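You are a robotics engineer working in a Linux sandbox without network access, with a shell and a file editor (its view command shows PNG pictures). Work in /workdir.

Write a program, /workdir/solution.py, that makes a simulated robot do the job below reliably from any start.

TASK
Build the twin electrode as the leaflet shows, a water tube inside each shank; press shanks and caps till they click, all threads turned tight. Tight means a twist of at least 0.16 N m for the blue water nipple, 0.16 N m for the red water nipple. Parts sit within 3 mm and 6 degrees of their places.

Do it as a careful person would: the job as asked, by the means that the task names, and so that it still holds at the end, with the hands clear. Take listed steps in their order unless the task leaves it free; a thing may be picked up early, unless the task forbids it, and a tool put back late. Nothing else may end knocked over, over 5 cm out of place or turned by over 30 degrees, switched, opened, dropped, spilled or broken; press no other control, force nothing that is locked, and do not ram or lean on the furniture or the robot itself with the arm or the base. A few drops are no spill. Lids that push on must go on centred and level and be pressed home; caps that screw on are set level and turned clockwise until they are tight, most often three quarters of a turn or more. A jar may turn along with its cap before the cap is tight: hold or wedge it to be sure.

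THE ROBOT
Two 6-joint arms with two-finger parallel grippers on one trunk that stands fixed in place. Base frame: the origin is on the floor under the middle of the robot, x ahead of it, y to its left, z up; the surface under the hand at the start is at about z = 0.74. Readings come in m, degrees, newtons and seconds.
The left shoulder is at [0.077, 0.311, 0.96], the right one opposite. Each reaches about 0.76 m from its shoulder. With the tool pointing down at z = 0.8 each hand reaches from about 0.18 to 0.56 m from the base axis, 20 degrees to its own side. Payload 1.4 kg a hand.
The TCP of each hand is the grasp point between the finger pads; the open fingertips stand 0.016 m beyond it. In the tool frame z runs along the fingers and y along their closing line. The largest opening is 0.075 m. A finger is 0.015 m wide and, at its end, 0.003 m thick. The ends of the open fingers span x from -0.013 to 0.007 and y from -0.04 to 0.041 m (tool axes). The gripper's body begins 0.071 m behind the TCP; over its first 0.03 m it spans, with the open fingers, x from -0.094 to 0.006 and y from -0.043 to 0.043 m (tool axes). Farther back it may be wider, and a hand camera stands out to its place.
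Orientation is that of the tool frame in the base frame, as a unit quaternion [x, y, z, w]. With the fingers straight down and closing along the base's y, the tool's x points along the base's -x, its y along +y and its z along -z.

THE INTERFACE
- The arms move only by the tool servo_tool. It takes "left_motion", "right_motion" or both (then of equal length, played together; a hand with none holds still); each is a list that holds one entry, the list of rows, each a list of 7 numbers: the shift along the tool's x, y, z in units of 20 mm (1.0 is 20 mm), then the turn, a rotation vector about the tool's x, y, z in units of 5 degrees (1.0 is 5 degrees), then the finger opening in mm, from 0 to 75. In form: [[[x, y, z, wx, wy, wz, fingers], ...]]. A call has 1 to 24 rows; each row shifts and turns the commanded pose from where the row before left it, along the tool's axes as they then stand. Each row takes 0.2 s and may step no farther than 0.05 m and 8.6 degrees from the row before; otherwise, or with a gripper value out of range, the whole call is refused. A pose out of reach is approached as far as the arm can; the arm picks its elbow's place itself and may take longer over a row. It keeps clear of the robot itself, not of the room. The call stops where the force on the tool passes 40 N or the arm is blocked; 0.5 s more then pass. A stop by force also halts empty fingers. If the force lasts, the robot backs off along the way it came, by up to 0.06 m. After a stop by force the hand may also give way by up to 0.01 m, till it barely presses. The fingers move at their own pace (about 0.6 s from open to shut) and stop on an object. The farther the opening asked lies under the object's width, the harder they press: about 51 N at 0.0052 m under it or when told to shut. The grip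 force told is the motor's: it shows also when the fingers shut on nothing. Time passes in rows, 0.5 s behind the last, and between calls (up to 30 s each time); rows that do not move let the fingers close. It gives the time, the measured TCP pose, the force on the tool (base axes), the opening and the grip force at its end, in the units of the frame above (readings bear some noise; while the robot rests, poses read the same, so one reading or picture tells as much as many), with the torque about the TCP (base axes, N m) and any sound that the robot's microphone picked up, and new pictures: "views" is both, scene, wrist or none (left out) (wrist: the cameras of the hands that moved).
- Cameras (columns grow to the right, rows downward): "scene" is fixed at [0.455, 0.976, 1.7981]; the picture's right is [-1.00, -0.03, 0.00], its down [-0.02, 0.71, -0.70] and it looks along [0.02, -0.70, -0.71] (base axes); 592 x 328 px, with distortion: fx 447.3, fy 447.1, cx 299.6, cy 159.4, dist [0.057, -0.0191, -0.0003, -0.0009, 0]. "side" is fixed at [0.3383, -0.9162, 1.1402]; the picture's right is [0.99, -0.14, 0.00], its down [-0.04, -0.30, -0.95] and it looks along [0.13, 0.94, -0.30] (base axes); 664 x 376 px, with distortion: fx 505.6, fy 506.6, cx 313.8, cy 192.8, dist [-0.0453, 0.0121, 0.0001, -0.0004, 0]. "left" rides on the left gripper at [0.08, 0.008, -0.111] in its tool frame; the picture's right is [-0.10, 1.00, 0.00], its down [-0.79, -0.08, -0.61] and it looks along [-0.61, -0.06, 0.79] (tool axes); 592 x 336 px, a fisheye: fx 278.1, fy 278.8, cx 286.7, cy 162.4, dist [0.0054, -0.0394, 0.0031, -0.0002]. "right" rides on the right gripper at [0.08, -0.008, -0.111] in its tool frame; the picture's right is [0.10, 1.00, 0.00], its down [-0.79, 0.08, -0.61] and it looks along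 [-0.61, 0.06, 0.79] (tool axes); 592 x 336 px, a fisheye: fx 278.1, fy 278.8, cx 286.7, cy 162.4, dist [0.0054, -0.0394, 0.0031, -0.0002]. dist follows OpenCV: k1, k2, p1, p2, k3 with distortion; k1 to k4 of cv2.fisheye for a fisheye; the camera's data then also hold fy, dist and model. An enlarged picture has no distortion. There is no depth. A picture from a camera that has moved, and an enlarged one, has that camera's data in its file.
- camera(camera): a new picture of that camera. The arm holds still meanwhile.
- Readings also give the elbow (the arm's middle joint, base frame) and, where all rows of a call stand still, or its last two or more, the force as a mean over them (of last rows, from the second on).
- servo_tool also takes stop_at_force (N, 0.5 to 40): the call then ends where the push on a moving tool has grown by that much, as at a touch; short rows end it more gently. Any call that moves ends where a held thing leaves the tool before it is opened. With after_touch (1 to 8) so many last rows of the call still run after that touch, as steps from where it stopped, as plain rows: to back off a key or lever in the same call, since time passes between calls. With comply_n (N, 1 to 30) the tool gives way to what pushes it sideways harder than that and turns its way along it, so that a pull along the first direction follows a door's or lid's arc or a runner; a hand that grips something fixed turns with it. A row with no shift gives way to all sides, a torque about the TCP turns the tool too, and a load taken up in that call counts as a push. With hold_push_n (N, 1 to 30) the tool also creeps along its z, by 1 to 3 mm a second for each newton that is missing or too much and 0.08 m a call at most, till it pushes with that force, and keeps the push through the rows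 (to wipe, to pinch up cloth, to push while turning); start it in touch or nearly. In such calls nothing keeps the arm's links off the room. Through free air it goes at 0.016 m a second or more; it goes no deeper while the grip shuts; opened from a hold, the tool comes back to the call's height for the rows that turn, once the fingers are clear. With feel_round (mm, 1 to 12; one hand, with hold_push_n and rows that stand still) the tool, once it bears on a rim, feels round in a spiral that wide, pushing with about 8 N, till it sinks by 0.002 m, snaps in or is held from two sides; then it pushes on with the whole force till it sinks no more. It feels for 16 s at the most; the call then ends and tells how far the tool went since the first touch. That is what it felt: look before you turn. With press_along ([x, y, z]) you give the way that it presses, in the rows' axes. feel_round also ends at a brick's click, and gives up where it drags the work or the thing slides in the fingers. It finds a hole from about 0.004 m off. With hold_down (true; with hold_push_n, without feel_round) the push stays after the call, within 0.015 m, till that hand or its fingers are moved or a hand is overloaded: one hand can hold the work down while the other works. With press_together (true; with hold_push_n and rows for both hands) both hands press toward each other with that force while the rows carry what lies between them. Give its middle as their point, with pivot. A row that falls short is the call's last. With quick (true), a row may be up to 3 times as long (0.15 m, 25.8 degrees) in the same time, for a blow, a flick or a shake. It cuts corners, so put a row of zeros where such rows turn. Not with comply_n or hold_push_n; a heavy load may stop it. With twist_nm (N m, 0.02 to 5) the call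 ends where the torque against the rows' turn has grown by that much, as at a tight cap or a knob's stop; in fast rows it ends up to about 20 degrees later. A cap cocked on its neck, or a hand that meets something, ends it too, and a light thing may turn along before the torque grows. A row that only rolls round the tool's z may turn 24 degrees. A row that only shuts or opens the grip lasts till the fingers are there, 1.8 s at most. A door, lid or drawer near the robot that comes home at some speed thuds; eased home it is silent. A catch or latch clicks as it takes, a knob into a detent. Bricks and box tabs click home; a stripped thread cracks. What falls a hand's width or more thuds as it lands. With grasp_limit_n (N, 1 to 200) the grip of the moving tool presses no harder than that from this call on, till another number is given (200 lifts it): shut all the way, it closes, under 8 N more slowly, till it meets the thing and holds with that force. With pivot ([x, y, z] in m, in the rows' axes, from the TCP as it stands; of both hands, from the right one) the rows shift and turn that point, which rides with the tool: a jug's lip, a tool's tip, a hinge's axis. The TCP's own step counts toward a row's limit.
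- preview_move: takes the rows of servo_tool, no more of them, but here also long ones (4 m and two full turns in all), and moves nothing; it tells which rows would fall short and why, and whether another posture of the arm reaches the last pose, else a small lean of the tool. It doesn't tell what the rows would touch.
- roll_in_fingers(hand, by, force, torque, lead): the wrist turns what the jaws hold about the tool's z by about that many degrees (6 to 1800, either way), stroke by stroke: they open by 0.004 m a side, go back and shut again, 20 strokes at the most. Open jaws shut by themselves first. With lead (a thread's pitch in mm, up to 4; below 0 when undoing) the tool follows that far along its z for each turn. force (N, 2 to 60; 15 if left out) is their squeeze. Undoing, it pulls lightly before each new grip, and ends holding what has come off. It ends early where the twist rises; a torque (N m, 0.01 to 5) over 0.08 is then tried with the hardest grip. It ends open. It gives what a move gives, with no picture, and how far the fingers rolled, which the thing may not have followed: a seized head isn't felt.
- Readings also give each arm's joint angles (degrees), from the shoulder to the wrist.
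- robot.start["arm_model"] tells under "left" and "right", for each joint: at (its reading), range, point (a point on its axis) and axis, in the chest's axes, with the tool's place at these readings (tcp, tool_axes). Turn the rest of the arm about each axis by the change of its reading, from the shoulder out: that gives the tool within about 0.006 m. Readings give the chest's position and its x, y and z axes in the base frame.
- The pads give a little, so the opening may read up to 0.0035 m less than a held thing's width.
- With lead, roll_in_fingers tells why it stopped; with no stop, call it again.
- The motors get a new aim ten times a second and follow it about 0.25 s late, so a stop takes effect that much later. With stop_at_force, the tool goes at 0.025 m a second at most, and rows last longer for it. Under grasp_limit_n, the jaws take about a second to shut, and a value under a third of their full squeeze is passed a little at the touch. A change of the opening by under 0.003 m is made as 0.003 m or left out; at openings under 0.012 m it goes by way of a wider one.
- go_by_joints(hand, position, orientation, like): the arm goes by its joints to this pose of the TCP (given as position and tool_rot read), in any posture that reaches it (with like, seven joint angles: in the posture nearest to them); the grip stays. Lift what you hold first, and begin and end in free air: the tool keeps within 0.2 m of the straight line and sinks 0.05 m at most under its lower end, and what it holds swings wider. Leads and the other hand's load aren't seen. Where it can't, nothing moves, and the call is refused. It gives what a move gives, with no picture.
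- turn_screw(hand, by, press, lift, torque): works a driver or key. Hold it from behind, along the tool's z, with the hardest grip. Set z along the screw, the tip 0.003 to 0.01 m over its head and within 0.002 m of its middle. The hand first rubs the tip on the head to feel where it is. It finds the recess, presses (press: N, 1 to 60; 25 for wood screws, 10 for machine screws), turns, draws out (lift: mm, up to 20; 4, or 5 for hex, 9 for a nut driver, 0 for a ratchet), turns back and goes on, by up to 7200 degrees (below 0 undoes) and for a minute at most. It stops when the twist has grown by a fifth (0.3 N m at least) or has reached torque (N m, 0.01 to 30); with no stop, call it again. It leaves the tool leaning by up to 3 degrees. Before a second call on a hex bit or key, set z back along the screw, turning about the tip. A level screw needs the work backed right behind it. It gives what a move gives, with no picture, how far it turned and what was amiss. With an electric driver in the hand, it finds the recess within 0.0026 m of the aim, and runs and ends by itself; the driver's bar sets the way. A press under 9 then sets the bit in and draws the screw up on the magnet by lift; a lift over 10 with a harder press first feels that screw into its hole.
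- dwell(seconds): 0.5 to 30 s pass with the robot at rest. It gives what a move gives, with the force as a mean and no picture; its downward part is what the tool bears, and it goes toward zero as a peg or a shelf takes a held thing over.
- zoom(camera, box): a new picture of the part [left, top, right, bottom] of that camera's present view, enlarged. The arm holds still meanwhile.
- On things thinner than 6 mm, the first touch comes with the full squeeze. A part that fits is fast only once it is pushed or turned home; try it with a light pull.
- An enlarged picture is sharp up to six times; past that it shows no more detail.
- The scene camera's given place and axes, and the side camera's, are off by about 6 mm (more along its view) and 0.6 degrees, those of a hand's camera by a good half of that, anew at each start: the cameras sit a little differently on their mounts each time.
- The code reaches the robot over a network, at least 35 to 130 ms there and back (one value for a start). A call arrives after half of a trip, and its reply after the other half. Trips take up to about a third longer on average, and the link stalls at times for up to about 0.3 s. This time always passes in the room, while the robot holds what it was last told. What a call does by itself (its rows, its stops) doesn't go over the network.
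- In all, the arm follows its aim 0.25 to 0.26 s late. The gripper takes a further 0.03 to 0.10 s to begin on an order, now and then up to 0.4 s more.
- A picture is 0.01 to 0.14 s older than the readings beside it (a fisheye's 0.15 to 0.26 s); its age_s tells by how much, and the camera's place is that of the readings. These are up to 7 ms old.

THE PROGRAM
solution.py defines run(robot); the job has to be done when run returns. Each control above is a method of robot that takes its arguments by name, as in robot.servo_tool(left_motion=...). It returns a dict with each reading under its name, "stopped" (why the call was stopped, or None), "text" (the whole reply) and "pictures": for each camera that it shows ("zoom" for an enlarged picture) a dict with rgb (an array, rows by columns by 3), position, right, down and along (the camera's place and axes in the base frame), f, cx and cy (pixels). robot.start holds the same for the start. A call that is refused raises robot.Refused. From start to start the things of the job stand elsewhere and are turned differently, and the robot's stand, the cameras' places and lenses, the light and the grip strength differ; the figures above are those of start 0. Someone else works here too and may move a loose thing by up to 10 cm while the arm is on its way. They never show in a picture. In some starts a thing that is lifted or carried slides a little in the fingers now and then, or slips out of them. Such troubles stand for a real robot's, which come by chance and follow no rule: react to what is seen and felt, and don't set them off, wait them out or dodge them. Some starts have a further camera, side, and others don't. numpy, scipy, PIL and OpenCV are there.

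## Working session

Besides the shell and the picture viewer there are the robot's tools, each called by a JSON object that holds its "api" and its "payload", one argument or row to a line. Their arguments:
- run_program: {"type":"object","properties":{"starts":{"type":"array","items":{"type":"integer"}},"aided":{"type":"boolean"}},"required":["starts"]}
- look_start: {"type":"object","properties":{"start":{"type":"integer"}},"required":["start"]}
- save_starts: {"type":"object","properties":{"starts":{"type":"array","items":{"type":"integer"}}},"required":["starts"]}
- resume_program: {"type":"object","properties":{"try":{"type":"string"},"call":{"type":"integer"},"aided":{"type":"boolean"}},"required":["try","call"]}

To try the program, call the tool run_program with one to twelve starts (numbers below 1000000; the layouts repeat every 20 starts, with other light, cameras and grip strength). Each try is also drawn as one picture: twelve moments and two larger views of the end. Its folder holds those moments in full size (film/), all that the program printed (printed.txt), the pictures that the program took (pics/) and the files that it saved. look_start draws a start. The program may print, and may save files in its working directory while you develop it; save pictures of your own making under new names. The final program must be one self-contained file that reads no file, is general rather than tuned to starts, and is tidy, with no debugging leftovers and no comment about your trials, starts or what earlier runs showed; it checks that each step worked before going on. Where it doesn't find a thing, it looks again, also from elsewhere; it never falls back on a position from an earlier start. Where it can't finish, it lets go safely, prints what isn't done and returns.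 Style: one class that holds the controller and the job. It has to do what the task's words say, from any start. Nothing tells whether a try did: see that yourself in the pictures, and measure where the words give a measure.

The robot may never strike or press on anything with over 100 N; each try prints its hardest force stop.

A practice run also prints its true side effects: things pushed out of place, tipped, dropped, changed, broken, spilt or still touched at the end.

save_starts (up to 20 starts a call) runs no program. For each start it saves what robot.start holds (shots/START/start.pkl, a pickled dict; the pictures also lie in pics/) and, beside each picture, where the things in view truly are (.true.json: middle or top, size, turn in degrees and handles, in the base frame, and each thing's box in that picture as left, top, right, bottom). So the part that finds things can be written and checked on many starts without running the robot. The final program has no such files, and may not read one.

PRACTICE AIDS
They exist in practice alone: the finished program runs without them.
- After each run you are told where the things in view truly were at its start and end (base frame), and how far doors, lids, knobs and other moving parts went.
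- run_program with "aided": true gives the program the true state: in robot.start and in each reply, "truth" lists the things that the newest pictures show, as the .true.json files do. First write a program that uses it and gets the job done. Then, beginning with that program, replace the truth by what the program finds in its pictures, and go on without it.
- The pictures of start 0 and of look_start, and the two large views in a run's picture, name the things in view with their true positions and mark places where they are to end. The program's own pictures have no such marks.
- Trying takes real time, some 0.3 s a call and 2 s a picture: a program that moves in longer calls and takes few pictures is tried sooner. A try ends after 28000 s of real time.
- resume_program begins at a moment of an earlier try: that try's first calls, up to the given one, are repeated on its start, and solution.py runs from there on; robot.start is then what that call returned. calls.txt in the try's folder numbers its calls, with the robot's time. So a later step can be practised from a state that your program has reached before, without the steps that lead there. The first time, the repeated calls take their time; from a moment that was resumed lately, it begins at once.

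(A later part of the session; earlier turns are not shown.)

```bash
cd /workdir; cat src/00_head.py src/05_shapes.py src/10_motion.py
```

```text
"""Builds the twin electrode with two soft arms, guided by their cameras.

Lengths are in mm and angles in degrees. The world frame is the base frame, moved up to the table top.
A pose is a 4 x 4 matrix. A part's frame has its origin in the middle of its lower end and z along its axis.
"""
import itertools
import math
import re
from types import SimpleNamespace as Record

import cv2
import numpy as np
from scipy.optimize import least_squares
from scipy.spatial import ConvexHull
from scipy.spatial.transform import Rotation

RAD = math.pi / 180
TABLE = np.array([0.0, 0.0, 740.0])
HANDS = ('left', 'right')

# The arm: for each joint its place in the frame of the joint before, and its axis.
SHOULDERS = {'left': (60, 300, 220), 'right': (60, -300, 220)}
JOINTS = (((0, 0, 0), 2), ((20, 0, 0), 1), ((0, 0, 264), 1), ((-60, 0, 245), 1), ((0, 0, 74), 0), ((0, 0, 0), 2))
TCP = np.array([44.0, 0.0, 166.3])
LOWEST = np.array([-120, -60, 24, -83, -83, -113])
HIGHEST = np.array([120, 110, 168, 83, 83, 113])
STIFFNESS = np.array([75, 75, 80, 14, 14, 14]) * 1000 * RAD     # N mm per degree
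SHAKE = np.array([0.6, 1, -1, 1, 1, 1])       # a way to shake the joints that moves the TCP little

TILTS = (-58, -50, -42, -34, -20, -10, 0, 10, 18, 26, 34, 42, 48, 53, 57, 63, 70, 80, 90)      # of a grip, to a part's axis
PAD = 2.5               # how far the middle of the finger pads lies beside the TCP
APPROACH = 40.0         # the straight way along the fingers, to a part and away from it

# The holder, in its own frame: x away from the robot, y toward the blue end.
HOLDER_TOP = 52.0
HOLES = {'blue': 90.0, 'long': 33.0, 'short': -33.0, 'red': -90.0}

# Each colour as a few shades: mean and spread of log(R/G), log(B/G) and log(G), taken relative to the green table.
SHADES = {
    'table': (((0.02, 0.01, -0.1), (0.05, 0.04, 0.3)), ((0.04, 0.01, -0.6), (0.07, 0.05, 0.35))),
    'red': (((1.25, 0.02, -0.85), (0.35, 0.11, 0.45)), ((1.75, -0.3, -1.65), (0.35, 0.18, 0.4))),
    'blue': (((-0.35, 0.73, -0.75), (0.2, 0.18, 0.4)), ((-0.05, 0.7, -0.2), (0.12, 0.14, 0.3))),
    'brass': (((0.5, -0.45, -0.4), (0.12, 0.18, 0.75)), ((0.27, -0.57, -0.6), (0.11, 0.2, 0.35)),
              ((0.75, -0.85, -0.5), (0.13, 0.3, 0.35))),
    'copper': (((0.58, 0.06, -0.3), (0.09, 0.05, 0.4)), ((0.3, -0.08, -0.6), (0.15, 0.07, 0.3)),
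               ((0.4, 0.13, 0.3), (0.09, 0.05, 0.25)), ((0.85, -0.08, -1.1), (0.25, 0.1, 0.6))),
    'bronze': (((0.8, -0.25, -0.2), (0.09, 0.08, 0.25)), ((0.7, -0.35, -0.7), (0.25, 0.12, 0.3)),
               ((0.52, -0.06, 0.1), (0.16, 0.11, 0.35))),
    'white': (((0.34, 0.18, 0.2), (0.05, 0.04, 0.35)), ((0.23, 0.09, -0.4), (0.07, 0.05, 0.5))),
    'black': (((0.36, 0.25, -0.9), (0.05, 0.05, 0.35)), ((0.1, 0.08, -1.5), (0.17, 0.11, 0.45)),
              ((0.32, 0.2, -0.3), (0.05, 0.04, 0.4))),
}


def pose(shift=(0, 0, 0), turn=(0, 0, 0)):
    """The pose with this place and this rotation vector."""
    matrix = np.eye(4)
    matrix[:3, :3] = cv2.Rodrigues(np.array(turn, float) * RAD)[0]
    matrix[:3, 3] = shift
    return matrix


def inverse(matrix):
    result = np.eye(4)
    result[:3, :3] = matrix[:3, :3].T
    result[:3, 3] = -matrix[:3, 3] @ matrix[:3, :3]
    return result


def apply(matrix, points):
    return np.asarray(points, float) @ matrix[:3, :3].T + matrix[:3, 3]


def turn_of(matrix):
    return Rotation.from_matrix(matrix[:3, :3]).as_rotvec() / RAD


def about(point, shift=(0, 0, 0), turn=(0, 0, 0)):
    """The motion that turns about a point and then shifts."""
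    return pose(np.add(point, shift), turn) @ pose(np.negative(point))


def leaning(place, heading, tilt):
    """The tool pose whose fingers point down, swung by tilt toward heading, with the camera underneath."""
    return pose(place, (0, 0, heading)) @ pose(turn=(0, 180 - tilt, 0))


def euler(axes, *angles):
    """The rotations about some moving axes for all combinations of their angles, as poses."""
    turns = Rotation.from_euler(axes, list(itertools.product(*angles)), degrees=True).as_matrix()
    poses = np.tile(np.eye(4), (len(turns), 1, 1))
    poses[:, :3, :3] = turns
    return poses


def bearing(vector):
    return math.atan2(vector[1], vector[0]) / RAD


def unit(vector):
    return vector / (np.linalg.norm(vector, axis=-1, keepdims=True) + 1e-12)


def ring(radius, z, y=0.0, sides=32):
    angle = np.arange(sides) * 2 * np.pi / sides
    return np.c_[radius * np.cos(angle), y + radius * np.sin(angle), np.full(sides, z)]


def turned(*profile, sides=32):
    """The corners of a convex body of revolution, from (height, radius) pairs."""
    return np.vstack([ring(radius, z, sides=sides) for z, radius in profile])


def box(xs, ys, zs, chamfer=0.0):
    cut = np.array([chamfer, -chamfer])
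    return np.array([*itertools.product(xs + cut, ys, zs), *itertools.product(xs, ys + cut, zs)], float)


def solid(pieces, marks=(), spacing=2.0):
    """A shape made of convex (colour, corners) pieces, with their planes and with points along all edges.

    marks are (closed line, normal) pairs: rims of holes and borders of labels on the faces.
    """
    planes, lines = [], []
    for index, (_, corners) in enumerate(pieces):
        hull = ConvexHull(corners)
        planes.append(np.unique(hull.equations.round(5), axis=0))
        normal = hull.equations[:, :3]
        for face, corner in zip(*np.nonzero(hull.neighbors > np.arange(len(normal))[:, None])):
            other = hull.neighbors[face, corner]
            cosine = normal[face] @ normal[other]
            if cosine < 0.9999:
                ends = corners[np.delete(hull.simplices[face], corner)]
                lines.append([*ends[0], *ends[1], *normal[face], *normal[other], cosine < 0.72, index])
    for loop, normal in marks:
        lines += [[*a, *b, *normal, *normal, True, -1] for a, b in zip(loop, np.roll(loop, 1, axis=0))]
    lines = np.array(lines, float)
    counts = np.ceil(np.linalg.norm(lines[:, 3:6] - lines[:, :3], axis=1) / spacing).astype(int)
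    share = np.concatenate([(np.arange(count) + 0.5) / count for count in counts])[:, None]
    lines = np.repeat(lines, counts, axis=0)
    points = lines[:, :3] * (1 - share) + lines[:, 3:6] * share
    corners = np.vstack([corners for _, corners in pieces])
    centre = (corners.min(0) + corners.max(0)) / 2
    skin = np.vstack([corners, points])
    skin = skin[np.unique(np.round(skin / (2 * spacing)), axis=0, return_index=True)[1]]
    return Record(pieces=pieces, planes=np.vstack(planes), starts=np.cumsum([0] + [len(p) for p in planes[:-1]]),
                  points=points, tangents=unit(lines[:, 3:6] - lines[:, :3]), normals=lines[:, 6:12].reshape(-1, 2, 3),
                  crease=lines[:, 12] > 0, piece=lines[:, 13].astype(int), sharp=np.ones(len(points), bool), skin=skin,
                  spare=0.0, centre=centre, radius=np.linalg.norm(corners - centre, axis=1).max())


class TwinElectrode:
    """The controller of both arms and the job that they do."""

    # ------------------------------------------------------------------ what is known beforehand

    def __init__(self, robot):
        self.robot = robot
        self.cameras = {name: Record(name=name, lens=picture, mount=self.given_pose(picture), error=np.zeros(6),
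                                     tcps=[])
                        for name, picture in robot.start['pictures'].items()}
        self.arms = {name: Record(name=name, offsets=np.zeros(6), sag=np.zeros(6), bias=np.zeros(3), opening=75.0,
                                  load=None) for name in HANDS}
        self.sound = None
        self.read(robot.start)
        for arm in self.arms.values():
            arm.aim = arm.reading
            camera = self.cameras[arm.name]
            camera.mount = inverse(arm.reading) @ camera.mount
        self.hand_shapes = {}
        self.holder = Record(name='holder', shape=self.holder_shape(), pose=None)
        trunk = [('dark', box((0, 162), (-425, 425), (45, 125))), ('dark', box((0, 112), (-355, 355), (125, 400)))]
        self.trunk = Record(name='trunk', shape=solid(trunk, spacing=10), pose=pose())
        sheet = np.array([(x + back, y, z) for x, z in ((0, 0), (151, 260)) for y in (-212, 212) for back in (0, 3)], float)
        stand = np.array([(x, y, z) for x, z in ((5, 0), (125, 205), (198, 0)) for y in (-203, 203)], float)
        self.leaflet = Record(name='leaflet', shape=solid([('paper', sheet), ('paper', stand)], spacing=5), pose=None)
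        self.leaflet.shape.sharp = self.leaflet.shape.piece == 0
        block = solid([('black', box((-25, 25), (-75, 75), (0, 21), 4))], spacing=3)
        self.blocks = [Record(name='block', kind='block', model='block', shape=block, colour='black', area=7500,
                              width=30, length=60, spin=5, tilts=(0,), pose=None, state='loose', support=0.0) for _ in range(2)]
        self.parts = self.part_list()
        self.sightings, self.finds = [], []
        self.ground, self.unseen = np.zeros((0, 3)), np.zeros(0)

    @staticmethod
    def holder_shape():
        up, front = (0, 0, 1), (-1, 0, 0)
        marks = [(ring(6.3 if abs(y) > 50 else 9.0, HOLDER_TOP, y), up) for y in HOLES.values()]
        marks += [(ring(radius, HOLDER_TOP, HOLES['blue']), up) for radius in (14.2, 18.0)]
        marks += [(np.array([(-30, y - 18, 30.7), (-30, y + 18, 30.7), (-30, y + 18, 44.7), (-30, y - 18, 44.7)]),
                   front) for y in HOLES.values()]
        pieces = [('orange', box((-30, 30), (-115, 115), (12, HOLDER_TOP), 4)),
                  ('steel', box((-45, 45), (-139, 139), (0, 12)))]
        pieces += [('steel', turned((12, 6.2), (17, 6.2), sides=12) + (x, y, 0)) for x in (-34, 34) for y in (-128, 128)]
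        shape = solid(pieces, marks, spacing=3)
        shape.sharp = shape.piece < 2
        return shape

    @staticmethod
    def part_list():
        """The twelve loose parts in the leaflet's order.

        tilts: the ways it is laid out on the table; fallen: the further ways it may land if it slips from the fingers.
        width and hold: diameter and height of the place to grip. depth: how far the TCP stays before that place.
        gates, release, rest and seat: the heights of its lower end where it has to pass into or over something, where
        it is let go, where it comes to rest by itself, and at home. spin: how far its turn about its axis is fitted.
        """
        def add(name, kind, pieces, bores=(), spin=0.01, weight=0.0, fallen=(), **facts):
            length = max(corners[:, 2].max() for _, corners in pieces)
            facts.setdefault('release', facts['rest'])
            shape = solid(pieces, [(ring(radius, length * end), (0, 0, 2 * end - 1)) for end, radius in bores])
            parts.append(Record(name=name, kind=kind, hole=name.split()[0], shape=shape, length=length, spin=spin,
                                model=kind if kind in ('sleeve', 'cap') else name, colour=pieces[len(pieces) // 2][0],
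                                area=length * facts['width'], weight=weight, fallen=fallen, pose=None, state='loose',
                                support=0.0, moves=0, **facts))

        parts, sizes = [], (('long', 98), ('short', 74))
        for colour in ('blue', 'red'):
            add(f'{colour} water nipple', 'nipple',
                [('brass', turned((0, 4.9), (2.2, 5.6), (10, 5.6))), (colour, turned((10, 12.6), (24, 12.6))),
                 ('brass', turned((24, 5.2), (38.3, 5.2), (40, 4.1)))],
                tilts=(90, 117, 55), width=26, hold=19, depth=10, gates=(52,), rest=48, seat=42)
        for colour in ('blue', 'red'):
            add(f'{colour} dust cap', 'dust cap', [(colour, turned((0, 9), (19, 9), (20, 8)))], [(0, 5.2)],
                tilts=(0,), fallen=(90, 180), width=18, hold=14, depth=8, gates=(82,), rest=78, seat=66)
        for size, length in sizes:
            add(f'{size} water tube', 'tube', [('brass', turned((0, 4), (length - 4, 4)))],
                tilts=(), fallen=(90,), width=8, hold=length - 20, depth=4, gates=(36,), rest=20, seat=20)
        for size, length in sizes:
            nut = apply(pose(turn=(0, 0, 30)), turned((14, 14.4), (26, 14.4), sides=6))
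            add(f'{size} shank', 'shank',
                [('copper', turned((0, 7.3), (1, 8.2), (14, 8.8))), ('copper', nut),
                 ('copper', turned((26, 10), (length - 12, 10), (length - 10, 8))),
                 ('copper', turned((length - 10, 5.4), (length, 5.4)))], spin=6, weight=length / 50,
                tilts=(93,), width=20, hold=46, depth=6, gates=(length + 16, 52), rest=39.5, seat=38)
        for size, length in sizes:
            add(f'{size} shank\'s sleeve', 'sleeve', [('white', turned((0, 14), (24, 14)))], [(0, 10.4), (1, 10.4)],
                tilts=(0,), fallen=(90,), width=28, hold=16, depth=8, gates=(length + 28,), release=length + 17,
                rest=64, seat=64)
        for size, length in sizes:
            add(f'{size} shank\'s welding cap', 'cap',
                [('bronze', turned((0, 8), (13.5, 8), (16, 7.1), (18, 5.6), (20, 3)))], [(0, 6.5), (1, 3.1)],
                tilts=(90,), fallen=(0,), width=16, hold=10, depth=10, gates=(length + 38,), rest=length + 36,
                seat=length + 28)
        return parts

    def hand_shape(self, opening):
        """The gripper with its camera, in the tool frame."""
        opening = round(opening)
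        if opening not in self.hand_shapes:
            # Cuts across a finger: z, then its span in x, then its span in y beyond half the opening.
            cuts = ((16, (-6, 5.7), (0, 2.8)), (-12, (-28.2, 6.6), (0, 7)), (-33, (-46, 6.6), (1.6, 15.7)),
                    (-56, (-92, 6.6), (2, 25)), (-66, (-92, 6.6), (2, 25)))
            pieces = [np.array([(x, side * (opening / 2 + y), z) for z, xs, ys in pair for x in xs for y in ys])
                      for pair in zip(cuts, cuts[1:]) for side in (-1, 1)]
            pieces += [box((-100, 9), (-49, 49), (-90, -58)), turned((-200, 36), (-88, 36), sides=8) + (-44, 0, 0),
                       box((-15, 66), (-14, 14), (-132, -112)), box((74, 99), (-20, 20), (-134, -108))]
            shape = solid([('dark', corners) for corners in pieces], spacing=3)
            shape.sharp = (shape.points[:, 2] > -32) & (np.abs(shape.points[:, 2] + 12) > 0.1)
            shape.spare = np.clip(shape.skin[:, 2], 0, 6)
            self.hand_shapes[opening] = shape
        return self.hand_shapes[opening]

    # ------------------------------------------------------------------ kinematics

    @staticmethod
    def frames(arm, angles):
        """The frames of the six joints and of the tool."""
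        frame, chain = pose(SHOULDERS[arm.name]), []
        for (shift, axis), angle in zip(JOINTS, angles):
            frame = frame @ pose(shift, np.eye(3)[axis] * angle)
            chain.append(frame)
        return chain + [frame @ pose(TCP)]

    def tool_at(self, arm, angles):
        return self.frames(arm, angles)[-1]

    @staticmethod
    def angles_for(arm, tool):
        """The joint angles for one or many tool poses; the elbow is straight where a pose lies too far away."""
        x, y, z = (tool[..., :3, 3] - tool[..., :3, :3] @ TCP - SHOULDERS[arm.name]).T
        swing = np.arctan2(y, x)
        cos, sin = np.cos(swing), np.sin(swing)
        across = cos * tool[..., 1, :].T - sin * tool[..., 0, :].T
        pitch = np.arctan2(cos * tool[..., 0, 2] + sin * tool[..., 1, 2], tool[..., 2, 2]) % (2 * np.pi)
        out, up = np.hypot(x, y) - 20 - 74 * np.sin(pitch), z - 74 * np.cos(pitch)
        upper, fore = 264, math.hypot(60, 245)
        bend = np.arccos(np.clip((out ** 2 + up ** 2 - upper ** 2 - fore ** 2) / (2 * upper * fore), -1, 1))
        shoulder = np.arctan2(out, up) - np.arctan2(fore * np.sin(bend), upper + fore * np.cos(bend))
        elbow = bend + math.atan2(60, 245)
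        return np.array([swing, shoulder, elbow, pitch - shoulder - elbow, -np.arcsin(np.clip(across[2], -1, 1)),
                         np.arctan2(across[0], across[1])]).T / RAD

    def slack(self, arm, tool):
        """How many degrees the joints stay inside their ranges at one or many true tool poses."""
        angles = self.angles_for(arm, tool)
        read = angles - arm.offsets
        return np.minimum(np.minimum(angles, read) - LOWEST, HIGHEST - np.maximum(angles, read)).min(axis=-1)

    # ------------------------------------------------------------------ moving

    def read(self, reply):
        """Takes in the readings of a reply. An arm's bias is what its camera has shown of their error at this spot."""
        self.reply = reply
        for name, arm in self.arms.items():
            arm.reading = pose(np.multiply(reply[name + '_position'], 1000) - TABLE)
            arm.reading[:3, :3] = Rotation.from_quat(reply[name + '_tool_rot']).as_matrix()
            arm.angles = self.angles_for(arm, arm.reading) + arm.offsets
            arm.pose = pose(arm.bias) @ self.tool_at(arm, arm.angles)
            arm.width = reply[name + '_width'] * 1000
            arm.force, arm.moment = (np.array(reply[name + key]) for key in ('_ft_force', '_moment'))
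            if arm.load:
                arm.load.pose = arm.pose @ arm.load.in_hand

    def listen(self, reply):
        """Keeps the last sound of a push fit: 'snap' as it goes home, 'pop' as it comes loose."""
        for sound in re.findall(r'\b(pop|snap|click)\b', reply['text']):
            self.sound = 'pop' if sound == 'pop' else 'snap'
        return reply

    def send(self, arm, targets, **options):
        """Steps the tool through poses given as the robot reads them. Returns why it stopped early, or None.

        Fast joints would leave the true hand behind its readings, so steps that turn a joint far are divided.
        """
        way = [arm.aim, *targets]
        counts = np.abs(np.diff(self.angles_for(arm, np.array(way)), axis=0))[:, :3].max(axis=1) / 7
        targets = [step for a, b, count in zip(way, way[1:], counts) for step in self.between(a, b, 48, 8.4, count)]
        for first in range(0, len(targets), 24):
            way = [arm.aim, *targets[first:first + 24]]
            steps = [inverse(a) @ b for a, b in zip(way, way[1:])]
            rows = [[*(step[:3, 3] / 20).tolist(), *(turn_of(step) / 5).tolist(), float(arm.opening)] for step in steps]
            self.read(self.listen(self.robot.servo_tool(**{arm.name + '_motion': [rows]}, views='none', **options)))
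            arm.aim = way[-1]
            stop = self.reply['stopped'] or next((key for key in self.reply if 'out of reach' in key), None)
            if stop:
                arm.aim = arm.reading
                return stop
        return None

    def move(self, arm, targets, **options):
        """Like send, for a way that must not end early."""
        stop = self.send(arm, targets, **options)
        if stop:
            raise RuntimeError(f'the {arm.name} arm was stopped: {stop}')

    @staticmethod
    def between(start, end, stride, swing=8.0, least=1):
        """Poses along the straight way from start to end, without start."""
        shift, turn = end[:3, 3] - start[:3, 3], turn_of(inverse(start) @ end)
        count = math.ceil(max(np.linalg.norm(shift) / stride, np.linalg.norm(turn) / swing, least, 1))
        return [pose(shift * k / count) @ start @ pose(turn=turn * k / count) for k in range(1, count + 1)]

    def aim_for(self, arm, tool, push=0.0):
        """The pose to ask for, so that the soft joints bear their load at a true pose and push down with a force."""
        angles, point = self.angles_for(arm, pose(-arm.bias) @ tool), apply(tool, (0, 0, 10))
        force = (0, 0, (arm.load.weight if arm.load else 0) - push)
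        torques = [np.cross(frame[:3, axis], point - frame[:3, 3]) @ force
                   for frame, (_, axis) in zip(self.frames(arm, angles), JOINTS)]
        return self.tool_at(arm, angles - arm.offsets + arm.sag + torques / STIFFNESS)

    def glide(self, arm, tool, stride=10.0):
        """Moves the tool straight to a true pose."""
        self.move(arm, self.between(arm.aim, self.aim_for(arm, tool), stride))

    def settle(self, arm, tool, tolerance=0.5, tries=5, blocked=False):
        """Moves to a true pose nearby. A fading shake frees the joints from friction; what they miss is added.

        With blocked, something may hold the tool up, and its height is left as it comes.
        """
        for _ in range(tries):
            aim = self.aim_for(arm, tool)
            shakes = self.angles_for(arm, aim) + np.outer((0.5, -0.45, 0.4, -0.3, 0.2, -0.1, 0, 0), SHAKE)
            self.move(arm, self.between(arm.aim, aim, 6)[:-1] + [self.tool_at(arm, angles) for angles in shakes])
            goal = pose((0, 0, blocked * (arm.pose[2, 3] - tool[2, 3]))) @ tool
            if np.linalg.norm((arm.pose - goal)[:3, 3] * (1, 1, 0.5)) < tolerance:
                break
            arm.sag = arm.sag + 0.7 * (self.angles_for(arm, pose(-arm.bias) @ goal) - arm.angles)

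    def settle_free(self, arm, tool):
        """Settles an empty hand in free air. What it misses there is the drift of the summed steps."""
        self.settle(arm, tool, 1.2, 3)
        arm.aim, arm.sag = self.tool_at(arm, self.angles_for(arm, arm.aim) - arm.sag), np.zeros(6)

    def relax(self, arm):
        """Aims where the tool is, so that it presses no more."""
        self.send(arm, self.between(arm.aim, self.aim_for(arm, arm.pose), 10))

    def grip(self, arm, opening, **options):
        """Sets the fingers and waits until they are there."""
        arm.opening = min(75.0, opening)
        self.move(arm, [arm.aim] * 2, **options)

    def sweep(self, arm, start, end, stride=40.0, swing=8.0):
        """Joint angles along the way on which all joints turn evenly from start to end, without start."""
        count = 1
        while True:
            way = np.linspace(start, end, count + 1)
            tools = [self.tool_at(arm, angles) for angles in way]
            steps = [inverse(a) @ b for a, b in zip(tools, tools[1:])]
            over = max(np.abs(way[1] - way[0])[:3].max() / 6.9, *(np.linalg.norm(step[:3, 3]) / stride for step in steps),
                       *(np.linalg.norm(turn_of(step)) / swing for step in steps))
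            if over <= 1:
                return list(way[1:])
            count = math.ceil(count * over)

    def raised(self, arm, tool, height):
        """Joint angles with the tool at least this high, and drawn in as far as that needs."""
        inward = unit(np.r_[np.subtract(SHOULDERS[arm.name], tool[:3, 3])[:2], 0])
        for pull in (0, 20, 50, 100, -50, -100):
            lifted = pose(inward * pull + (0, 0, height - tool[2, 3])) @ tool
            if height > tool[2, 3] and self.slack(arm, lifted) > -2:
                return self.angles_for(arm, lifted)
        return self.angles_for(arm, tool)

    def route(self, arm, tool, margin):
        """The corners of a low way to a true pose that keeps a margin to everything, or None."""
        room, opening, known = self.obstacles(arm), max(arm.width, arm.opening), {}

        def free(place):
            return self.clearance(room, place, opening, arm.load, arm)

        ends = [(place[:3, 3], free(place) - 2) for place in (arm.pose, tool)]

        def clear(place):
            allowed = [gap + 0.15 * max(0, np.linalg.norm(place[:3, 3] - at) - 30) for at, gap in ends]
            return free(place) >= min(margin, *allowed)

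        def passable(start, end):
            key = *start, *end
            if key not in known:
                known[key] = all(clear(self.tool_at(arm, angles)) for angles in self.sweep(arm, start, end, 12, 5))
            return known[key]

        home = self.angles_for(arm, self.rest_pose(arm))
        for detour, height, *backs in itertools.product(([], [home]), (0, 70, 110, 150, 190, 230, 280), (0, 50), (0, 50)):
            first, last = (place @ pose((0, 0, -back)) for place, back in zip((arm.pose, tool), backs))
            if all(self.slack(arm, place) > 0 for place, back in zip((first, last), backs) if back):
                corners = [arm.angles, self.angles_for(arm, first), self.raised(arm, first, height), *detour,
                           self.raised(arm, last, height), self.angles_for(arm, last), self.angles_for(arm, tool)]
                legs = [(a, b) for a, b in zip(corners, corners[1:]) if np.abs(a - b).max() > 0.01]
                if all(passable(*leg) for leg in legs):
                    return [end for _, end in legs]
        return None

    def travel(self, arm, tool):
        """Takes the tool to a true pose, round whatever is in the way; the other arm makes room if it must."""
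        other = self.other(arm)
        corners = self.route(arm, tool, 18) if self.apart(arm, tool, self.arm_balls(other, other.angles)) > 10 else None
        if corners is None and not other.load:
            self.rest(other)
        for margin in (18, 10, 3):
            corners = self.route(arm, tool, margin) if corners is None else corners
        if corners is None:
            raise RuntimeError(f'the {arm.name} arm finds no free way')
        arm.sag, arm.bias = np.zeros(6), np.zeros(3)
        aims = [arm.aim] + [self.aim_for(arm, self.tool_at(arm, corner)) for corner in corners]
        corners = [self.angles_for(arm, aim) for aim in aims]
        self.move(arm, [self.tool_at(arm, step) for a, b in zip(corners, corners[1:]) for step in self.sweep(arm, a, b)])

    def other(self, arm):
        return self.arms[HANDS[arm.name == 'left']]

    @staticmethod
    def rest_pose(arm):
        side = 1 if arm.name == 'left' else -1
        return leaning((250, side * 370, 260), side * 20, 0)

    def resting(self, arm):
        return np.linalg.norm(arm.pose[:3, 3] - self.rest_pose(arm)[:3, 3]) < 30

    def rest(self, arm):
        if not self.resting(arm):
            self.travel(arm, self.rest_pose(arm))

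    # ------------------------------------------------------------------ keeping clear

    def things(self):
        """All things whose place is known."""
        things = self.holder, self.trunk, self.leaflet, *self.blocks, *self.parts
        return [thing for thing in things if thing.pose is not None]

    def arm_balls(self, arm, angles):
        """Balls (x, y, z, radius) that enclose the arm from the elbow to the fingertips."""
        chain = self.frames(arm, angles)
        balls = [(2, (0, 0, 0), 55), (2, (-55, 0, 70), 45), (2, (-60, 0, 150), 45), (3, (0, 0, 0), 55),
                 (4, (0, 0, 0), 45), (4, (-65, 0, 0), 48), (6, (-44, 0, -125), 40), (6, (-44, 0, -65), 72),
                 (6, (-12, 0, -15), 48), (6, (30, 0, -120), 22), (6, (87, 0, -120), 28)]
        return np.array([[*apply(chain[link], centre), radius] for link, centre, radius in balls])

    def obstacles(self, arm, without=()):
        """What an arm has to keep clear of."""
        things = [thing for thing in self.things() if thing is not arm.load and not any(thing is t for t in without)]
        other = self.other(arm)
        return Record(points=np.vstack([apply(thing.pose, thing.shape.skin) for thing in things]),
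                      large=[(inverse(thing.pose), thing.shape) for thing in things if thing.shape.radius > 60],
                      balls=self.arm_balls(other, other.angles))

    @staticmethod
    def distance(shape, points):
        """About how far the nearest of some points lies outside a shape, up to 40."""
        points = points[np.linalg.norm(points - shape.centre, axis=1) < shape.radius + 40]
        if not len(points):
            return 40.0
        heights = points @ shape.planes[:, :3].T + shape.planes[:, 3]
        return min(40.0, np.maximum.reduceat(heights, shape.starts, axis=1).min())

    def gap(self, room, shape, place):
        """How near a shape at a pose comes to the table and the obstacles."""
        skin = apply(place, shape.skin)
        return min((skin[:, 2] + shape.spare).min(), self.distance(shape, apply(inverse(place), room.points)),
                   *(self.distance(large, apply(back, skin)) for back, large in room.large))

    def clearance(self, room, tool, opening, load=None, arm=None):
        """How near the hand comes to anything; with load also the held part, with arm also to the other arm."""
        gap = self.gap(room, self.hand_shape(opening), tool)
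        if load:
            gap = min(gap, self.gap(room, load.shape, tool @ load.in_hand))
        return min(gap, self.apart(arm, tool, room.balls)) if arm else gap

    def apart(self, arm, tool, others):
        """How near an arm with its tool at a pose comes to the balls of the other arm."""
        balls = self.arm_balls(arm, self.angles_for(arm, tool))
        return (np.linalg.norm(balls[:, None, :3] - others[:, :3], axis=2) - balls[:, 3:] - others[:, 3]).min() - 10
```

```bash
cd /workdir; cat src/20_see.py src/25_calibrate.py
```

```text
    # ------------------------------------------------------------------ pictures

    @staticmethod
    def given_pose(picture):
        left, _, right = np.linalg.svd(np.array([picture['right'], picture['down'], picture['along']], float).T)
        given = pose(np.multiply(picture['position'], 1000) - TABLE)
        given[:3, :3] = left @ right
        return given

    def camera_pose(self, name, tool=None):
        """Where a camera truly is; for a hand's camera, with the tool at this pose or as it stands."""
        camera = self.cameras[name]
        if tool is None:
            tool = self.arms[name].pose if name in HANDS else pose()
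        return tool @ camera.mount @ pose(camera.error[:3], camera.error[3:])

    def through_lens(self, name, points):
        """The pixels of a camera's plain picture for points in its frame."""
        lens = self.cameras[name].lens
        matrix = np.array([[lens['f'], 0, lens['cx']], [0, lens.get('fy', lens['f']), lens['cy']], [0, 0, 1.0]])
        project = cv2.fisheye.projectPoints if lens.get('model') == 'fisheye' else cv2.projectPoints
        terms = np.array(lens.get('dist', np.zeros(4)), float)
        return project(np.array(points, float).reshape(-1, 1, 3), np.zeros(3), np.zeros(3), matrix, terms)[0][:, 0]

    def look(self, name, target, radius):
        """An enlarged picture of the ball with this radius round a target."""
        point = apply(inverse(self.camera_pose(name)), target)
        point[2] = max(point[2], 0.3 * np.linalg.norm(point))
        lens = self.cameras[name].lens
        size = np.array(lens['rgb'].shape[1::-1])
        half = max(lens['f'] * radius / np.linalg.norm(point), 50 if name in HANDS else size[1] / 12)
        half = min(half, size[1] / 2) * (np.ones(2) if name in HANDS else size / size[1])
        middle = np.clip(self.through_lens(name, point)[0], half, size - half)
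        reply = self.robot.zoom(camera=name, box=[int(edge) for edge in (*(middle - half), *(middle + half))])
        return self.view_of(name, self.listen(reply)['pictures']['zoom'])

    def view_of(self, name, picture):
        """A picture with its camera's best known pose and with the hands as they stand in it."""
        angles = None
        if name in HANDS:
            angles = self.angles_for(self.arms[name], self.given_pose(picture) @ inverse(self.cameras[name].mount))
        tools = {hand: pose(arm.bias) @ self.tool_at(arm, angles + arm.offsets) if hand == name else arm.pose
                 for hand, arm in self.arms.items()}
        lab = cv2.cvtColor(picture['rgb'].astype(np.float32) / 255, cv2.COLOR_RGB2Lab) * np.float32([0.8, 1, 1])
        return Record(camera=name, rgb=picture['rgb'], lab=cv2.GaussianBlur(lab, (0, 0), 0.8), f=picture['f'],
                      centre=np.array([picture['cx'], picture['cy']]), angles=angles,
                      pose=self.camera_pose(name, tools.get(name)),
                      hands=[Record(shape=self.hand_shape(self.arms[hand].width), pose=tools[hand]) for hand in HANDS],
                      balls=np.vstack([self.arm_balls(arm, arm.angles)[:6] for arm in self.arms.values()]))

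    @staticmethod
    def pixels(view, points):
        """Where points of the world lie in a view."""
        seen = apply(inverse(view.pose), points)
        return seen[..., :2] / np.maximum(seen[..., 2:], 1.0) * view.f + view.centre

    @staticmethod
    def on_level(view, pixels, height):
        """The points at a height that some pixels of a view show."""
        flat = (np.asarray(pixels, float) - view.centre) / view.f
        rays = np.concatenate([flat, np.ones_like(flat[..., :1])], axis=-1) @ view.pose[:3, :3].T
        return view.pose[:3, 3] + rays * (height - view.pose[2, 3]) / np.minimum(rays[..., 2:], -1e-3)

    @staticmethod
    def behind(eye, points, thing, margin):
        """Which points a thing, grown by a margin, hides from an eye."""
        back, shape = inverse(thing.pose), thing.shape
        eye, points = apply(back, eye), apply(back, points)
        near = np.linalg.norm(np.cross(unit(points - eye), shape.centre - eye), axis=1) < shape.radius + margin + 1
        hidden = np.zeros(len(points), bool)
        if near.any():
            height = points[near] @ shape.planes[:, :3].T + shape.planes[:, 3] - margin
            rise = (eye - points[near]) @ shape.planes[:, :3].T
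            crossing = -height / np.where(np.abs(rise) < 1e-9, 1e-9, rise)
            enters = np.maximum.reduceat(np.where(rise < 0, crossing, 0), shape.starts, axis=1)
            leaves = np.minimum.reduceat(np.where(rise < 0, 1, crossing), shape.starts, axis=1)
            hidden[near] = ((np.maximum(enters, 0) < leaves) & (leaves < 1)).any(axis=1)
        return hidden

    def in_sight(self, eye, points, hands, balls, things):
        """Which points an eye sees past the hands, the arms and some things."""
        rays = points - eye
        along = np.clip((balls[:, :3] - eye) @ rays.T / (rays ** 2).sum(1), 0, 1)
        seen = (np.linalg.norm(eye + along[..., None] * rays - balls[:, None, :3], axis=2) > balls[:, 3:]).all(axis=0)
        for hand in hands:
            seen &= ~self.behind(eye, points, hand, 0.8)
        for thing in things:
            seen &= ~self.behind(eye, points, thing, -0.3)
        return seen

    def edges(self, view, thing):
        """The points of a thing's edges that a view shows, with their pixels and the normals there."""
        shape, eye = thing.shape, view.pose[:3, 3]
        facing = (shape.normals * (apply(inverse(thing.pose), eye) - shape.points)[:, None]).sum(2) > 0
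        index = np.flatnonzero(shape.sharp & ((facing[:, 0] != facing[:, 1]) | shape.crease & facing.any(axis=1)))
        points = apply(thing.pose, shape.points[index])
        pixels = self.pixels(view, points)
        keep = ((pixels > 3) & (pixels < np.array(view.lab.shape[1::-1]) - 4)).all(axis=1)
        if keep.any():
            hands, others = ([item for item in items if item is not thing] for items in (view.hands, self.things()))
            keep[keep] = self.in_sight(eye, points[keep], hands, view.balls, [thing] + others)
        index, points, pixels = index[keep], points[keep], pixels[keep]
        along = unit(self.pixels(view, points + 0.1 * shape.tangents[index] @ thing.pose[:3, :3].T) - pixels)
        return shape.points[index], pixels, along[:, ::-1] * (-1, 1)

    @staticmethod
    def search(view, pixels, normals, reach, turns, scales=(1,)):
        """Shifts and turns an outline to where the picture has most edges of the same directions."""
        step = 4 if reach > 30 else 2
        small = cv2.resize(view.lab, None, fx=1 / step, fy=1 / step, interpolation=cv2.INTER_AREA)
        dx, dy = (cv2.Sobel(small, cv2.CV_32F, *order) / 8 for order in ((1, 0), (0, 1)))
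        xx, yy, xy = (dx * dx).sum(2), (dy * dy).sum(2), (dx * dy).sum(2)
        strength, direction = 1 - 3 / (np.sqrt(xx + yy) + 3), 0.5 * np.arctan2(2 * xy, xx - yy)
        span = int(reach / step)
        maps = [np.pad(cv2.GaussianBlur(strength * np.cos(direction - k * np.pi / 12) ** 8, (0, 0), 1.0), 2 * span + 1,
                       constant_values=0.1) for k in range(12)]
        middle, best, found = pixels.mean(0), -1, pixels
        for turn, scale in itertools.product(turns, scales):
            moved = (pixels - middle) @ pose(turn=(0, 0, turn))[:2, :2].T * scale + middle
            bins = np.round((np.arctan2(normals[:, 1], normals[:, 0]) + turn * RAD) * 12 / np.pi).astype(int) % 12
            cells = np.clip(np.round((moved + 0.5) / step - 0.5), -span, np.add(small.shape[1::-1], span - 1))
            score = sum(maps[k][y:y + 2 * span + 1, x:x + 2 * span + 1]
                        for k, (x, y) in zip(bins, cells.astype(int) + span + 1))
            if score.max() > best:
                best = score.max()
                found = moved + step * (np.array(np.unravel_index(score.argmax(), score.shape))[::-1] - span)
        return found

    @staticmethod
    def match(view, pixels, normals, reach):
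        """For each pixel the best edge within reach along its normal, and how clear that edge is (0 to 1)."""
        step = 0.5 if reach < 8 else 1.0
        offsets = np.arange(-reach - 1, reach + 1.01, step)
        line = pixels[:, None] + offsets[:, None] * normals[:, None]
        profile = sum(cv2.remap(view.lab, (line + side * normals[:, None, ::-1] * (1, -1)).astype(np.float32), None,
                                cv2.INTER_LINEAR, borderMode=cv2.BORDER_REPLICATE) for side in (-1.5, 0, 1.5)) / 3
        slope = np.linalg.norm(profile[:, 2:] - profile[:, :-2], axis=2) / (2 * step)
        before, peak, after, offsets = slope[:, :-2], slope[:, 1:-1], slope[:, 2:], offsets[2:-2]
        merit = ((peak >= before) & (peak > after)) * peak / (peak + 3) * np.exp(-0.5 * (offsets / reach) ** 2)
        at = np.arange(len(pixels)), merit.argmax(1)
        curve = np.minimum(before[at] - 2 * peak[at] + after[at], -1e-6)
        shift = offsets[at[1]] + step * np.clip(0.5 * (before[at] - after[at]) / curve, -1, 1)
        return pixels + shift[:, None] * normals, (merit[at] > 0) * np.clip((peak[at] - 0.6) / 2.5, 0, 1)

    def adjust(self, loose, links):
        """Moves views and things, each held back by its spread, so that points come to lie on their pixel lines."""
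        column = {id(item): slice(6 * k, 6 * k + 6) for k, item in enumerate(loose)}
        spread = np.concatenate([item.spread for item in loose])
        for _ in range(4):
            matrix, pull = np.diag(spread ** -2.0), np.concatenate([item.moved for item in loose]) / spread ** 2
            for view, thing, points, normals, targets, weights, scale in links:
                relative = inverse(view.pose) @ thing.pose
                seen = apply(relative, points)
                flat = seen[:, :2] / seen[:, 2:]
                miss = ((flat * view.f + view.centre - targets) * normals).sum(1)
                slope = view.f / seen[:, 2:] * np.c_[normals, -(normals * flat).sum(1)]
                rows = np.zeros((len(points), len(spread)))
                if id(view) in column:
                    rows[:, column[id(view)]] = -np.c_[slope, np.cross(seen, slope) * RAD]
                if id(thing) in column:
                    local = slope @ relative[:3, :3]
                    rows[:, column[id(thing)]] = np.c_[local, np.cross(points - thing.shape.centre, local) * RAD]
                trust = weights / (scale * (1 + (miss / scale) ** 2)) ** 2
                matrix += rows.T @ (rows * trust[:, None])
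                pull += rows.T @ (trust * miss)
            change = np.linalg.solve(matrix, pull)
            for item in loose:
                item.moved = item.moved - change[column[id(item)]]
                pivot = item.shape.centre if hasattr(item, 'shape') else np.zeros(3)
                item.pose = item.guess @ about(pivot, item.moved[:3], item.moved[3:])

    @staticmethod
    def loosen(item, shift, turn):
        """Lets a view or a thing move from its present pose, by about so much along and about its own axes."""
        item.guess, item.moved = item.pose, np.zeros(6)
        item.spread = np.r_[np.ones(3) * shift, np.ones(3) * turn]
        return item

    def snap(self, loose, views, thing, reach, turns, scales=(1,)):
        """Brings a thing's outline roughly onto its picture in each view; reach is in mm."""
        links = []
        for view in views:
            points, pixels, normals = self.edges(view, thing)
            if len(points) >= 8:
                every = slice(None, None, 1 + len(points) // 200)
                points, pixels, normals = points[every], pixels[every], normals[every]
                span = reach * view.f / np.linalg.norm(apply(thing.pose, points.mean(0)) - view.pose[:3, 3])
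                found = self.search(view, pixels, normals, min(span, 140), turns, scales)
                links += [(view, thing, points, np.tile(axis, (len(points), 1)), found, 8, 40) for axis in np.eye(2)]
        self.adjust(loose, links)

    def refine(self, loose, views, things, reaches=(10, 6, 4, 3, 2)):
        """Fits the things' edges to the pictures. Returns, by view and thing, the share of edge points that fit."""
        shares = np.zeros((len(views), len(things)))
        for reach in reaches:
            links = []
            for at in np.ndindex(shares.shape):
                view, thing = views[at[0]], things[at[1]]
                points, pixels, normals = self.edges(view, thing)
                if len(points):
                    slop = 0.3 * view.f / np.linalg.norm(apply(thing.pose, points.mean(0)) - view.pose[:3, 3])
                    targets, weights = self.match(view, pixels, normals, reach + slop)
                    links.append((view, thing, points, normals, targets, weights, (reach + slop) / 2 + 0.3))
                    fits = np.abs(((targets - pixels) * normals).sum(1)) < 0.8 + slop
                    shares[at] = weights[fits].sum() / max(len(points), 12)
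            self.adjust(loose, links)
        return shares

    def best_fit(self, loose, views, things, reach):
        """Fits things from where they are and after rough searches for the first. Returns the best fit's shares."""
        start, options = [(item.moved, item.pose) for item in loose], []
        for wide in (0, 1, 2.5):
            for item, state in zip(loose, start):
                item.moved, item.pose = state
            if wide:
                self.snap(loose[:1], views, things[0], reach * wide, np.arange(-2, 3) * 4 * wide)
            shares = self.refine(loose, views, things, (14, 10, 6, 4, 3, 2))[:, 0]
            merit = shares.mean() - 0.015 * np.linalg.norm(loose[0].moved[:3])
            options.append((merit, shares, [(item.moved, item.pose) for item in loose]))
            if merit > 0.85 - 0.2 * wide:
                break
        _, shares, states = max(options, key=lambda option: option[0])
        for item, state in zip(loose, states):
            item.moved, item.pose = state
        return shares
    # ------------------------------------------------------------------ the holder as a yardstick

    def viewpoint(self, arm, target, heading, dip, distance, off_axis=22):
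        """The tool pose whose camera sees a target from a distance, looking along heading and dip (0 is down)."""
        tool = leaning((0, 0, 0), heading, dip - off_axis)
        eye = target - leaning((0, 0, 0), heading, dip)[:3, 2] * distance
        return pose(eye - self.camera_pose(arm.name, tool)[:3, 3]) @ tool

    def outward(self, arm, place):
        """The heading from an arm's shoulder to a place."""
        return bearing(np.subtract(place, SHOULDERS[arm.name]))

    def find_holder(self):
        """Finds the holder with a fixed camera or else, looking round, with a hand's camera."""
        if any(self.spot_holder(name) for name in self.cameras if name not in HANDS):
            return
        for heading, arm in itertools.product((-25, 15, -55, 45), self.arms.values()):
            side = 1 if arm.name == 'left' else -1
            self.travel(arm, pose(SHOULDERS[arm.name], (0, 0, side * heading)) @ leaning((290, 0, 70), 0, 25))
            self.grip(arm, 75)
            if self.spot_holder(arm.name):
                return
        raise RuntimeError('the holder is not found')

    def spot_holder(self, name):
        """Looks for the orange block in the whole view of a camera. Returns whether it is there."""
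        view = self.look(name, apply(self.camera_pose(name), (0, 0, 100)), 1000)
        grid = np.stack(np.meshgrid(np.arange(100, 900, 4), np.arange(-700, 800, 4), 46), axis=-1)[:, :, 0]
        plan = cv2.remap(view.lab, self.pixels(view, grid).astype(np.float32), None, cv2.INTER_LINEAR)
        orange = ((plan[..., 1] > 12) & (plan[..., 2] > 10)).astype(np.float32)
        x, y = np.mgrid[-160:161:4, -160:161:4][::-1]
        best, found = 0, None
        for yaw in range(-90, 90, 4):
            across = np.abs(x * math.cos(yaw * RAD) + y * math.sin(yaw * RAD))
            along = np.abs(y * math.cos(yaw * RAD) - x * math.sin(yaw * RAD))
            inner, outer = (across < 30) & (along < 115), (across < 55) & (along < 140)
            score = cv2.filter2D(orange, -1, np.float32(inner / inner.sum() - (outer & ~inner) / (outer & ~inner).sum()))
            if score.max() > best:
                best, found = score.max(), pose(grid.reshape(-1, 3)[score.argmax()] * (1, 1, 0), (0, 0, yaw))
        if best < 0.4:
            return False
        self.holder.pose = found @ pose(turn=(0, 0, 180 * (found[:2, 0] @ found[:2, 3] < 0)))
        view = self.look(name, apply(found, (0, 0, 30)), 150)
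        loose = [self.loosen(self.holder, (15, 15, 0.01), (0.01, 0.01, 5)), self.loosen(view, 3, 0.1 + 2 * (name in HANDS))]
        self.snap(loose, [view], self.holder, 30, (-6, -3, 0, 3, 6))
        if self.refine(loose, [view], [self.holder], (12, 8, 5, 3, 2))[0, 0] < 0.4:
            self.holder.pose = None
        return self.holder.pose is not None

    def find_leaflet(self, view):
        """Finds the leaflet, which leans behind the holder, by its border against the green table."""
        green = cv2.GaussianBlur(np.float32(self.bare(self.colours(view.rgb))), (0, 0), 0.7)
        lower = [(0, y, 0, 1, 0) for y in range(-200, 201, 20)]
        sides = [(0.58 * z, 212 * side, z, 0, -side) for z in range(10, 160, 10) for side in (-1, 1)]
        border = np.array(lower + sides)
        inward = border[:, 3:] @ np.array([(5, 0, 8.6), (0, 10, 0)])
        shifts = np.array(list(itertools.product(range(70, 320, 6), range(-250, 251, 8), [0])))[:, None]
        best, found = 0.3, None
        for yaw in range(-21, 22, 3):
            outside, inside = (cv2.remap(green, np.float32(self.pixels(view, apply(self.holder.pose, points + shifts))), None,
                                         cv2.INTER_LINEAR) for points in
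                               apply(pose(turn=(0, 0, yaw)), [border[:, :3] - inward, border[:, :3] + inward]))
            score = (outside - inside).mean(axis=1)
            if score.max() > best:
                best, found = score.max(), self.holder.pose @ pose(shifts[score.argmax(), 0], (0, 0, yaw))
        self.leaflet.pose = found
        if found is not None:
            self.refine([self.loosen(self.leaflet, (8, 8, 0.01), (0.01, 0.01, 3))], [view], [self.leaflet], (5, 3, 2))

    def sight_holder(self, name, reach):
        """Takes a picture of the holder and learns from it where the camera truly is. Returns whether that worked."""
        view = self.look(name, apply(self.holder.pose, (0, 0, 30)), 150)
        guess, best, found = view.pose, 0, None
        for scale in (1, 0.95, 1.05):
            view.pose = guess
            loose = [self.loosen(view, 10, 3)]
            self.snap(loose, [view], self.holder, reach, (-6, -3, 0, 3, 6), (scale,))
            self.snap(loose, [view], self.holder, 10, (-1, 0, 1), (0.98, 1, 1.02))
            share = self.refine(loose, [view], [self.holder], (16, 12, 8, 5, 3, 2))[0, 0]
            if share > best:
                best, found = share, view.pose
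            if best > 0.75:
                break
        if best < 0.5:
            return False
        self.sightings.append(Record(camera=name, angles=view.angles, relative=inverse(self.holder.pose) @ found))
        if name in HANDS:
            view.pose = guess
            self.sight_fingers(view)
        self.calibrate()
        return True

    def sight_fingers(self, view):
        """Learns from the outline of the open fingers where the TCP lies before the hand's camera."""
        hand, guess = view.hands[HANDS.index(view.camera)], view.pose
        for scale in (1, 0.97, 1.03, 0.94, 1.06):
            view.pose = guess
            loose = [self.loosen(view, 4, 0.3)]
            self.snap(loose, [view], hand, 9, (0,), (scale - 0.01, scale + 0.01))
            if len(self.edges(view, hand)[0]) > 90 and self.refine(loose, [view], [hand])[0, 0] > 0.7:
                self.cameras[view.camera].tcps.append(apply(inverse(view.pose), hand.pose[:3, 3]))
                return

    def calibrate(self):
        """Finds the holder's pose, the joints' offsets and the cameras' errors that explain all sightings."""
        arms, cameras = list(self.arms.values()), [self.cameras[name] for name in HANDS]
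        spread = np.r_[[100, 100, 30], [1.0, 1.0, 1.5, 2.5, 2.5, 2.5] * 2, [3, 3, 3, 0.35, 0.35, 0.35] * 2]
        centre = self.holder.pose

        def misses(values):
            self.holder.pose = centre @ pose((*values[:2], 0), (0, 0, values[2]))
            result = [values / spread]
            for arm, camera, offsets, error in zip(arms, cameras, *values[3:].reshape(2, 2, 6)):
                arm.offsets, camera.error = offsets.copy(), error.copy()
                if camera.tcps:
                    tcp = inverse(self.camera_pose(arm.name, pose()))[:3, 3]
                    result.append((tcp - np.median(camera.tcps, axis=0)) / 0.4)
                for sighting in [sighting for sighting in self.sightings if sighting.camera == arm.name]:
                    eye = self.camera_pose(arm.name, self.tool_at(arm, sighting.angles + arm.offsets))
                    miss = inverse(self.holder.pose) @ eye @ inverse(sighting.relative)
                    near = np.r_[miss[:3, 3] / 1.0, turn_of(miss) / 0.3]
                    result.append(near / (1 + (near @ near) / 16) ** 0.25)
            return np.concatenate(result)

        values = np.r_[0, 0, 0, np.ravel([arm.offsets for arm in arms]), np.ravel([camera.error for camera in cameras])]
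        misses(least_squares(misses, values, x_scale=spread, ftol=1e-4, max_nfev=15).x)
        for sighting in self.sightings:
            if sighting.camera not in HANDS:
                self.cameras[sighting.camera].mount = self.holder.pose @ sighting.relative
        for arm in arms:
            arm.angles = self.angles_for(arm, arm.reading) + arm.offsets
            arm.pose = self.tool_at(arm, arm.angles)

    def calibrate_arm(self, arm):
        """Looks at the holder from several sides, to learn how the arm's readings differ from the truth."""
        good = 0
        for turn, dip in ((0, 50), (35, 40), (25, 72), (-25, 70), (-35, 40), (0, 25), (15, 55), (-15, 55), (0, 62)):
            target = apply(self.holder.pose, (0, 0, 30))
            for less, distance in itertools.product((1, 0.6, 0.3), (300, 340, 390, 450, 520, 600)):
                tool = self.viewpoint(arm, target, self.outward(arm, target) + turn * less, dip, distance)
                if (tool[2, 3] > 150 and self.slack(arm, tool) > 2 and self.camera_pose(arm.name, tool)[2, 3] > 165
                        and self.clearance(self.obstacles(arm), tool, 75, arm=arm) > 35):
                    self.travel(arm, tool)
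                    self.grip(arm, 75)
                    good += self.sight_holder(arm.name, 25 if good > 1 else 70)
                    break
            if good >= 6 and self.cameras[arm.name].tcps:
                break
        if good < 3:
            raise RuntimeError(f'the {arm.name} camera does not make out the holder')
        self.rest(arm)
```

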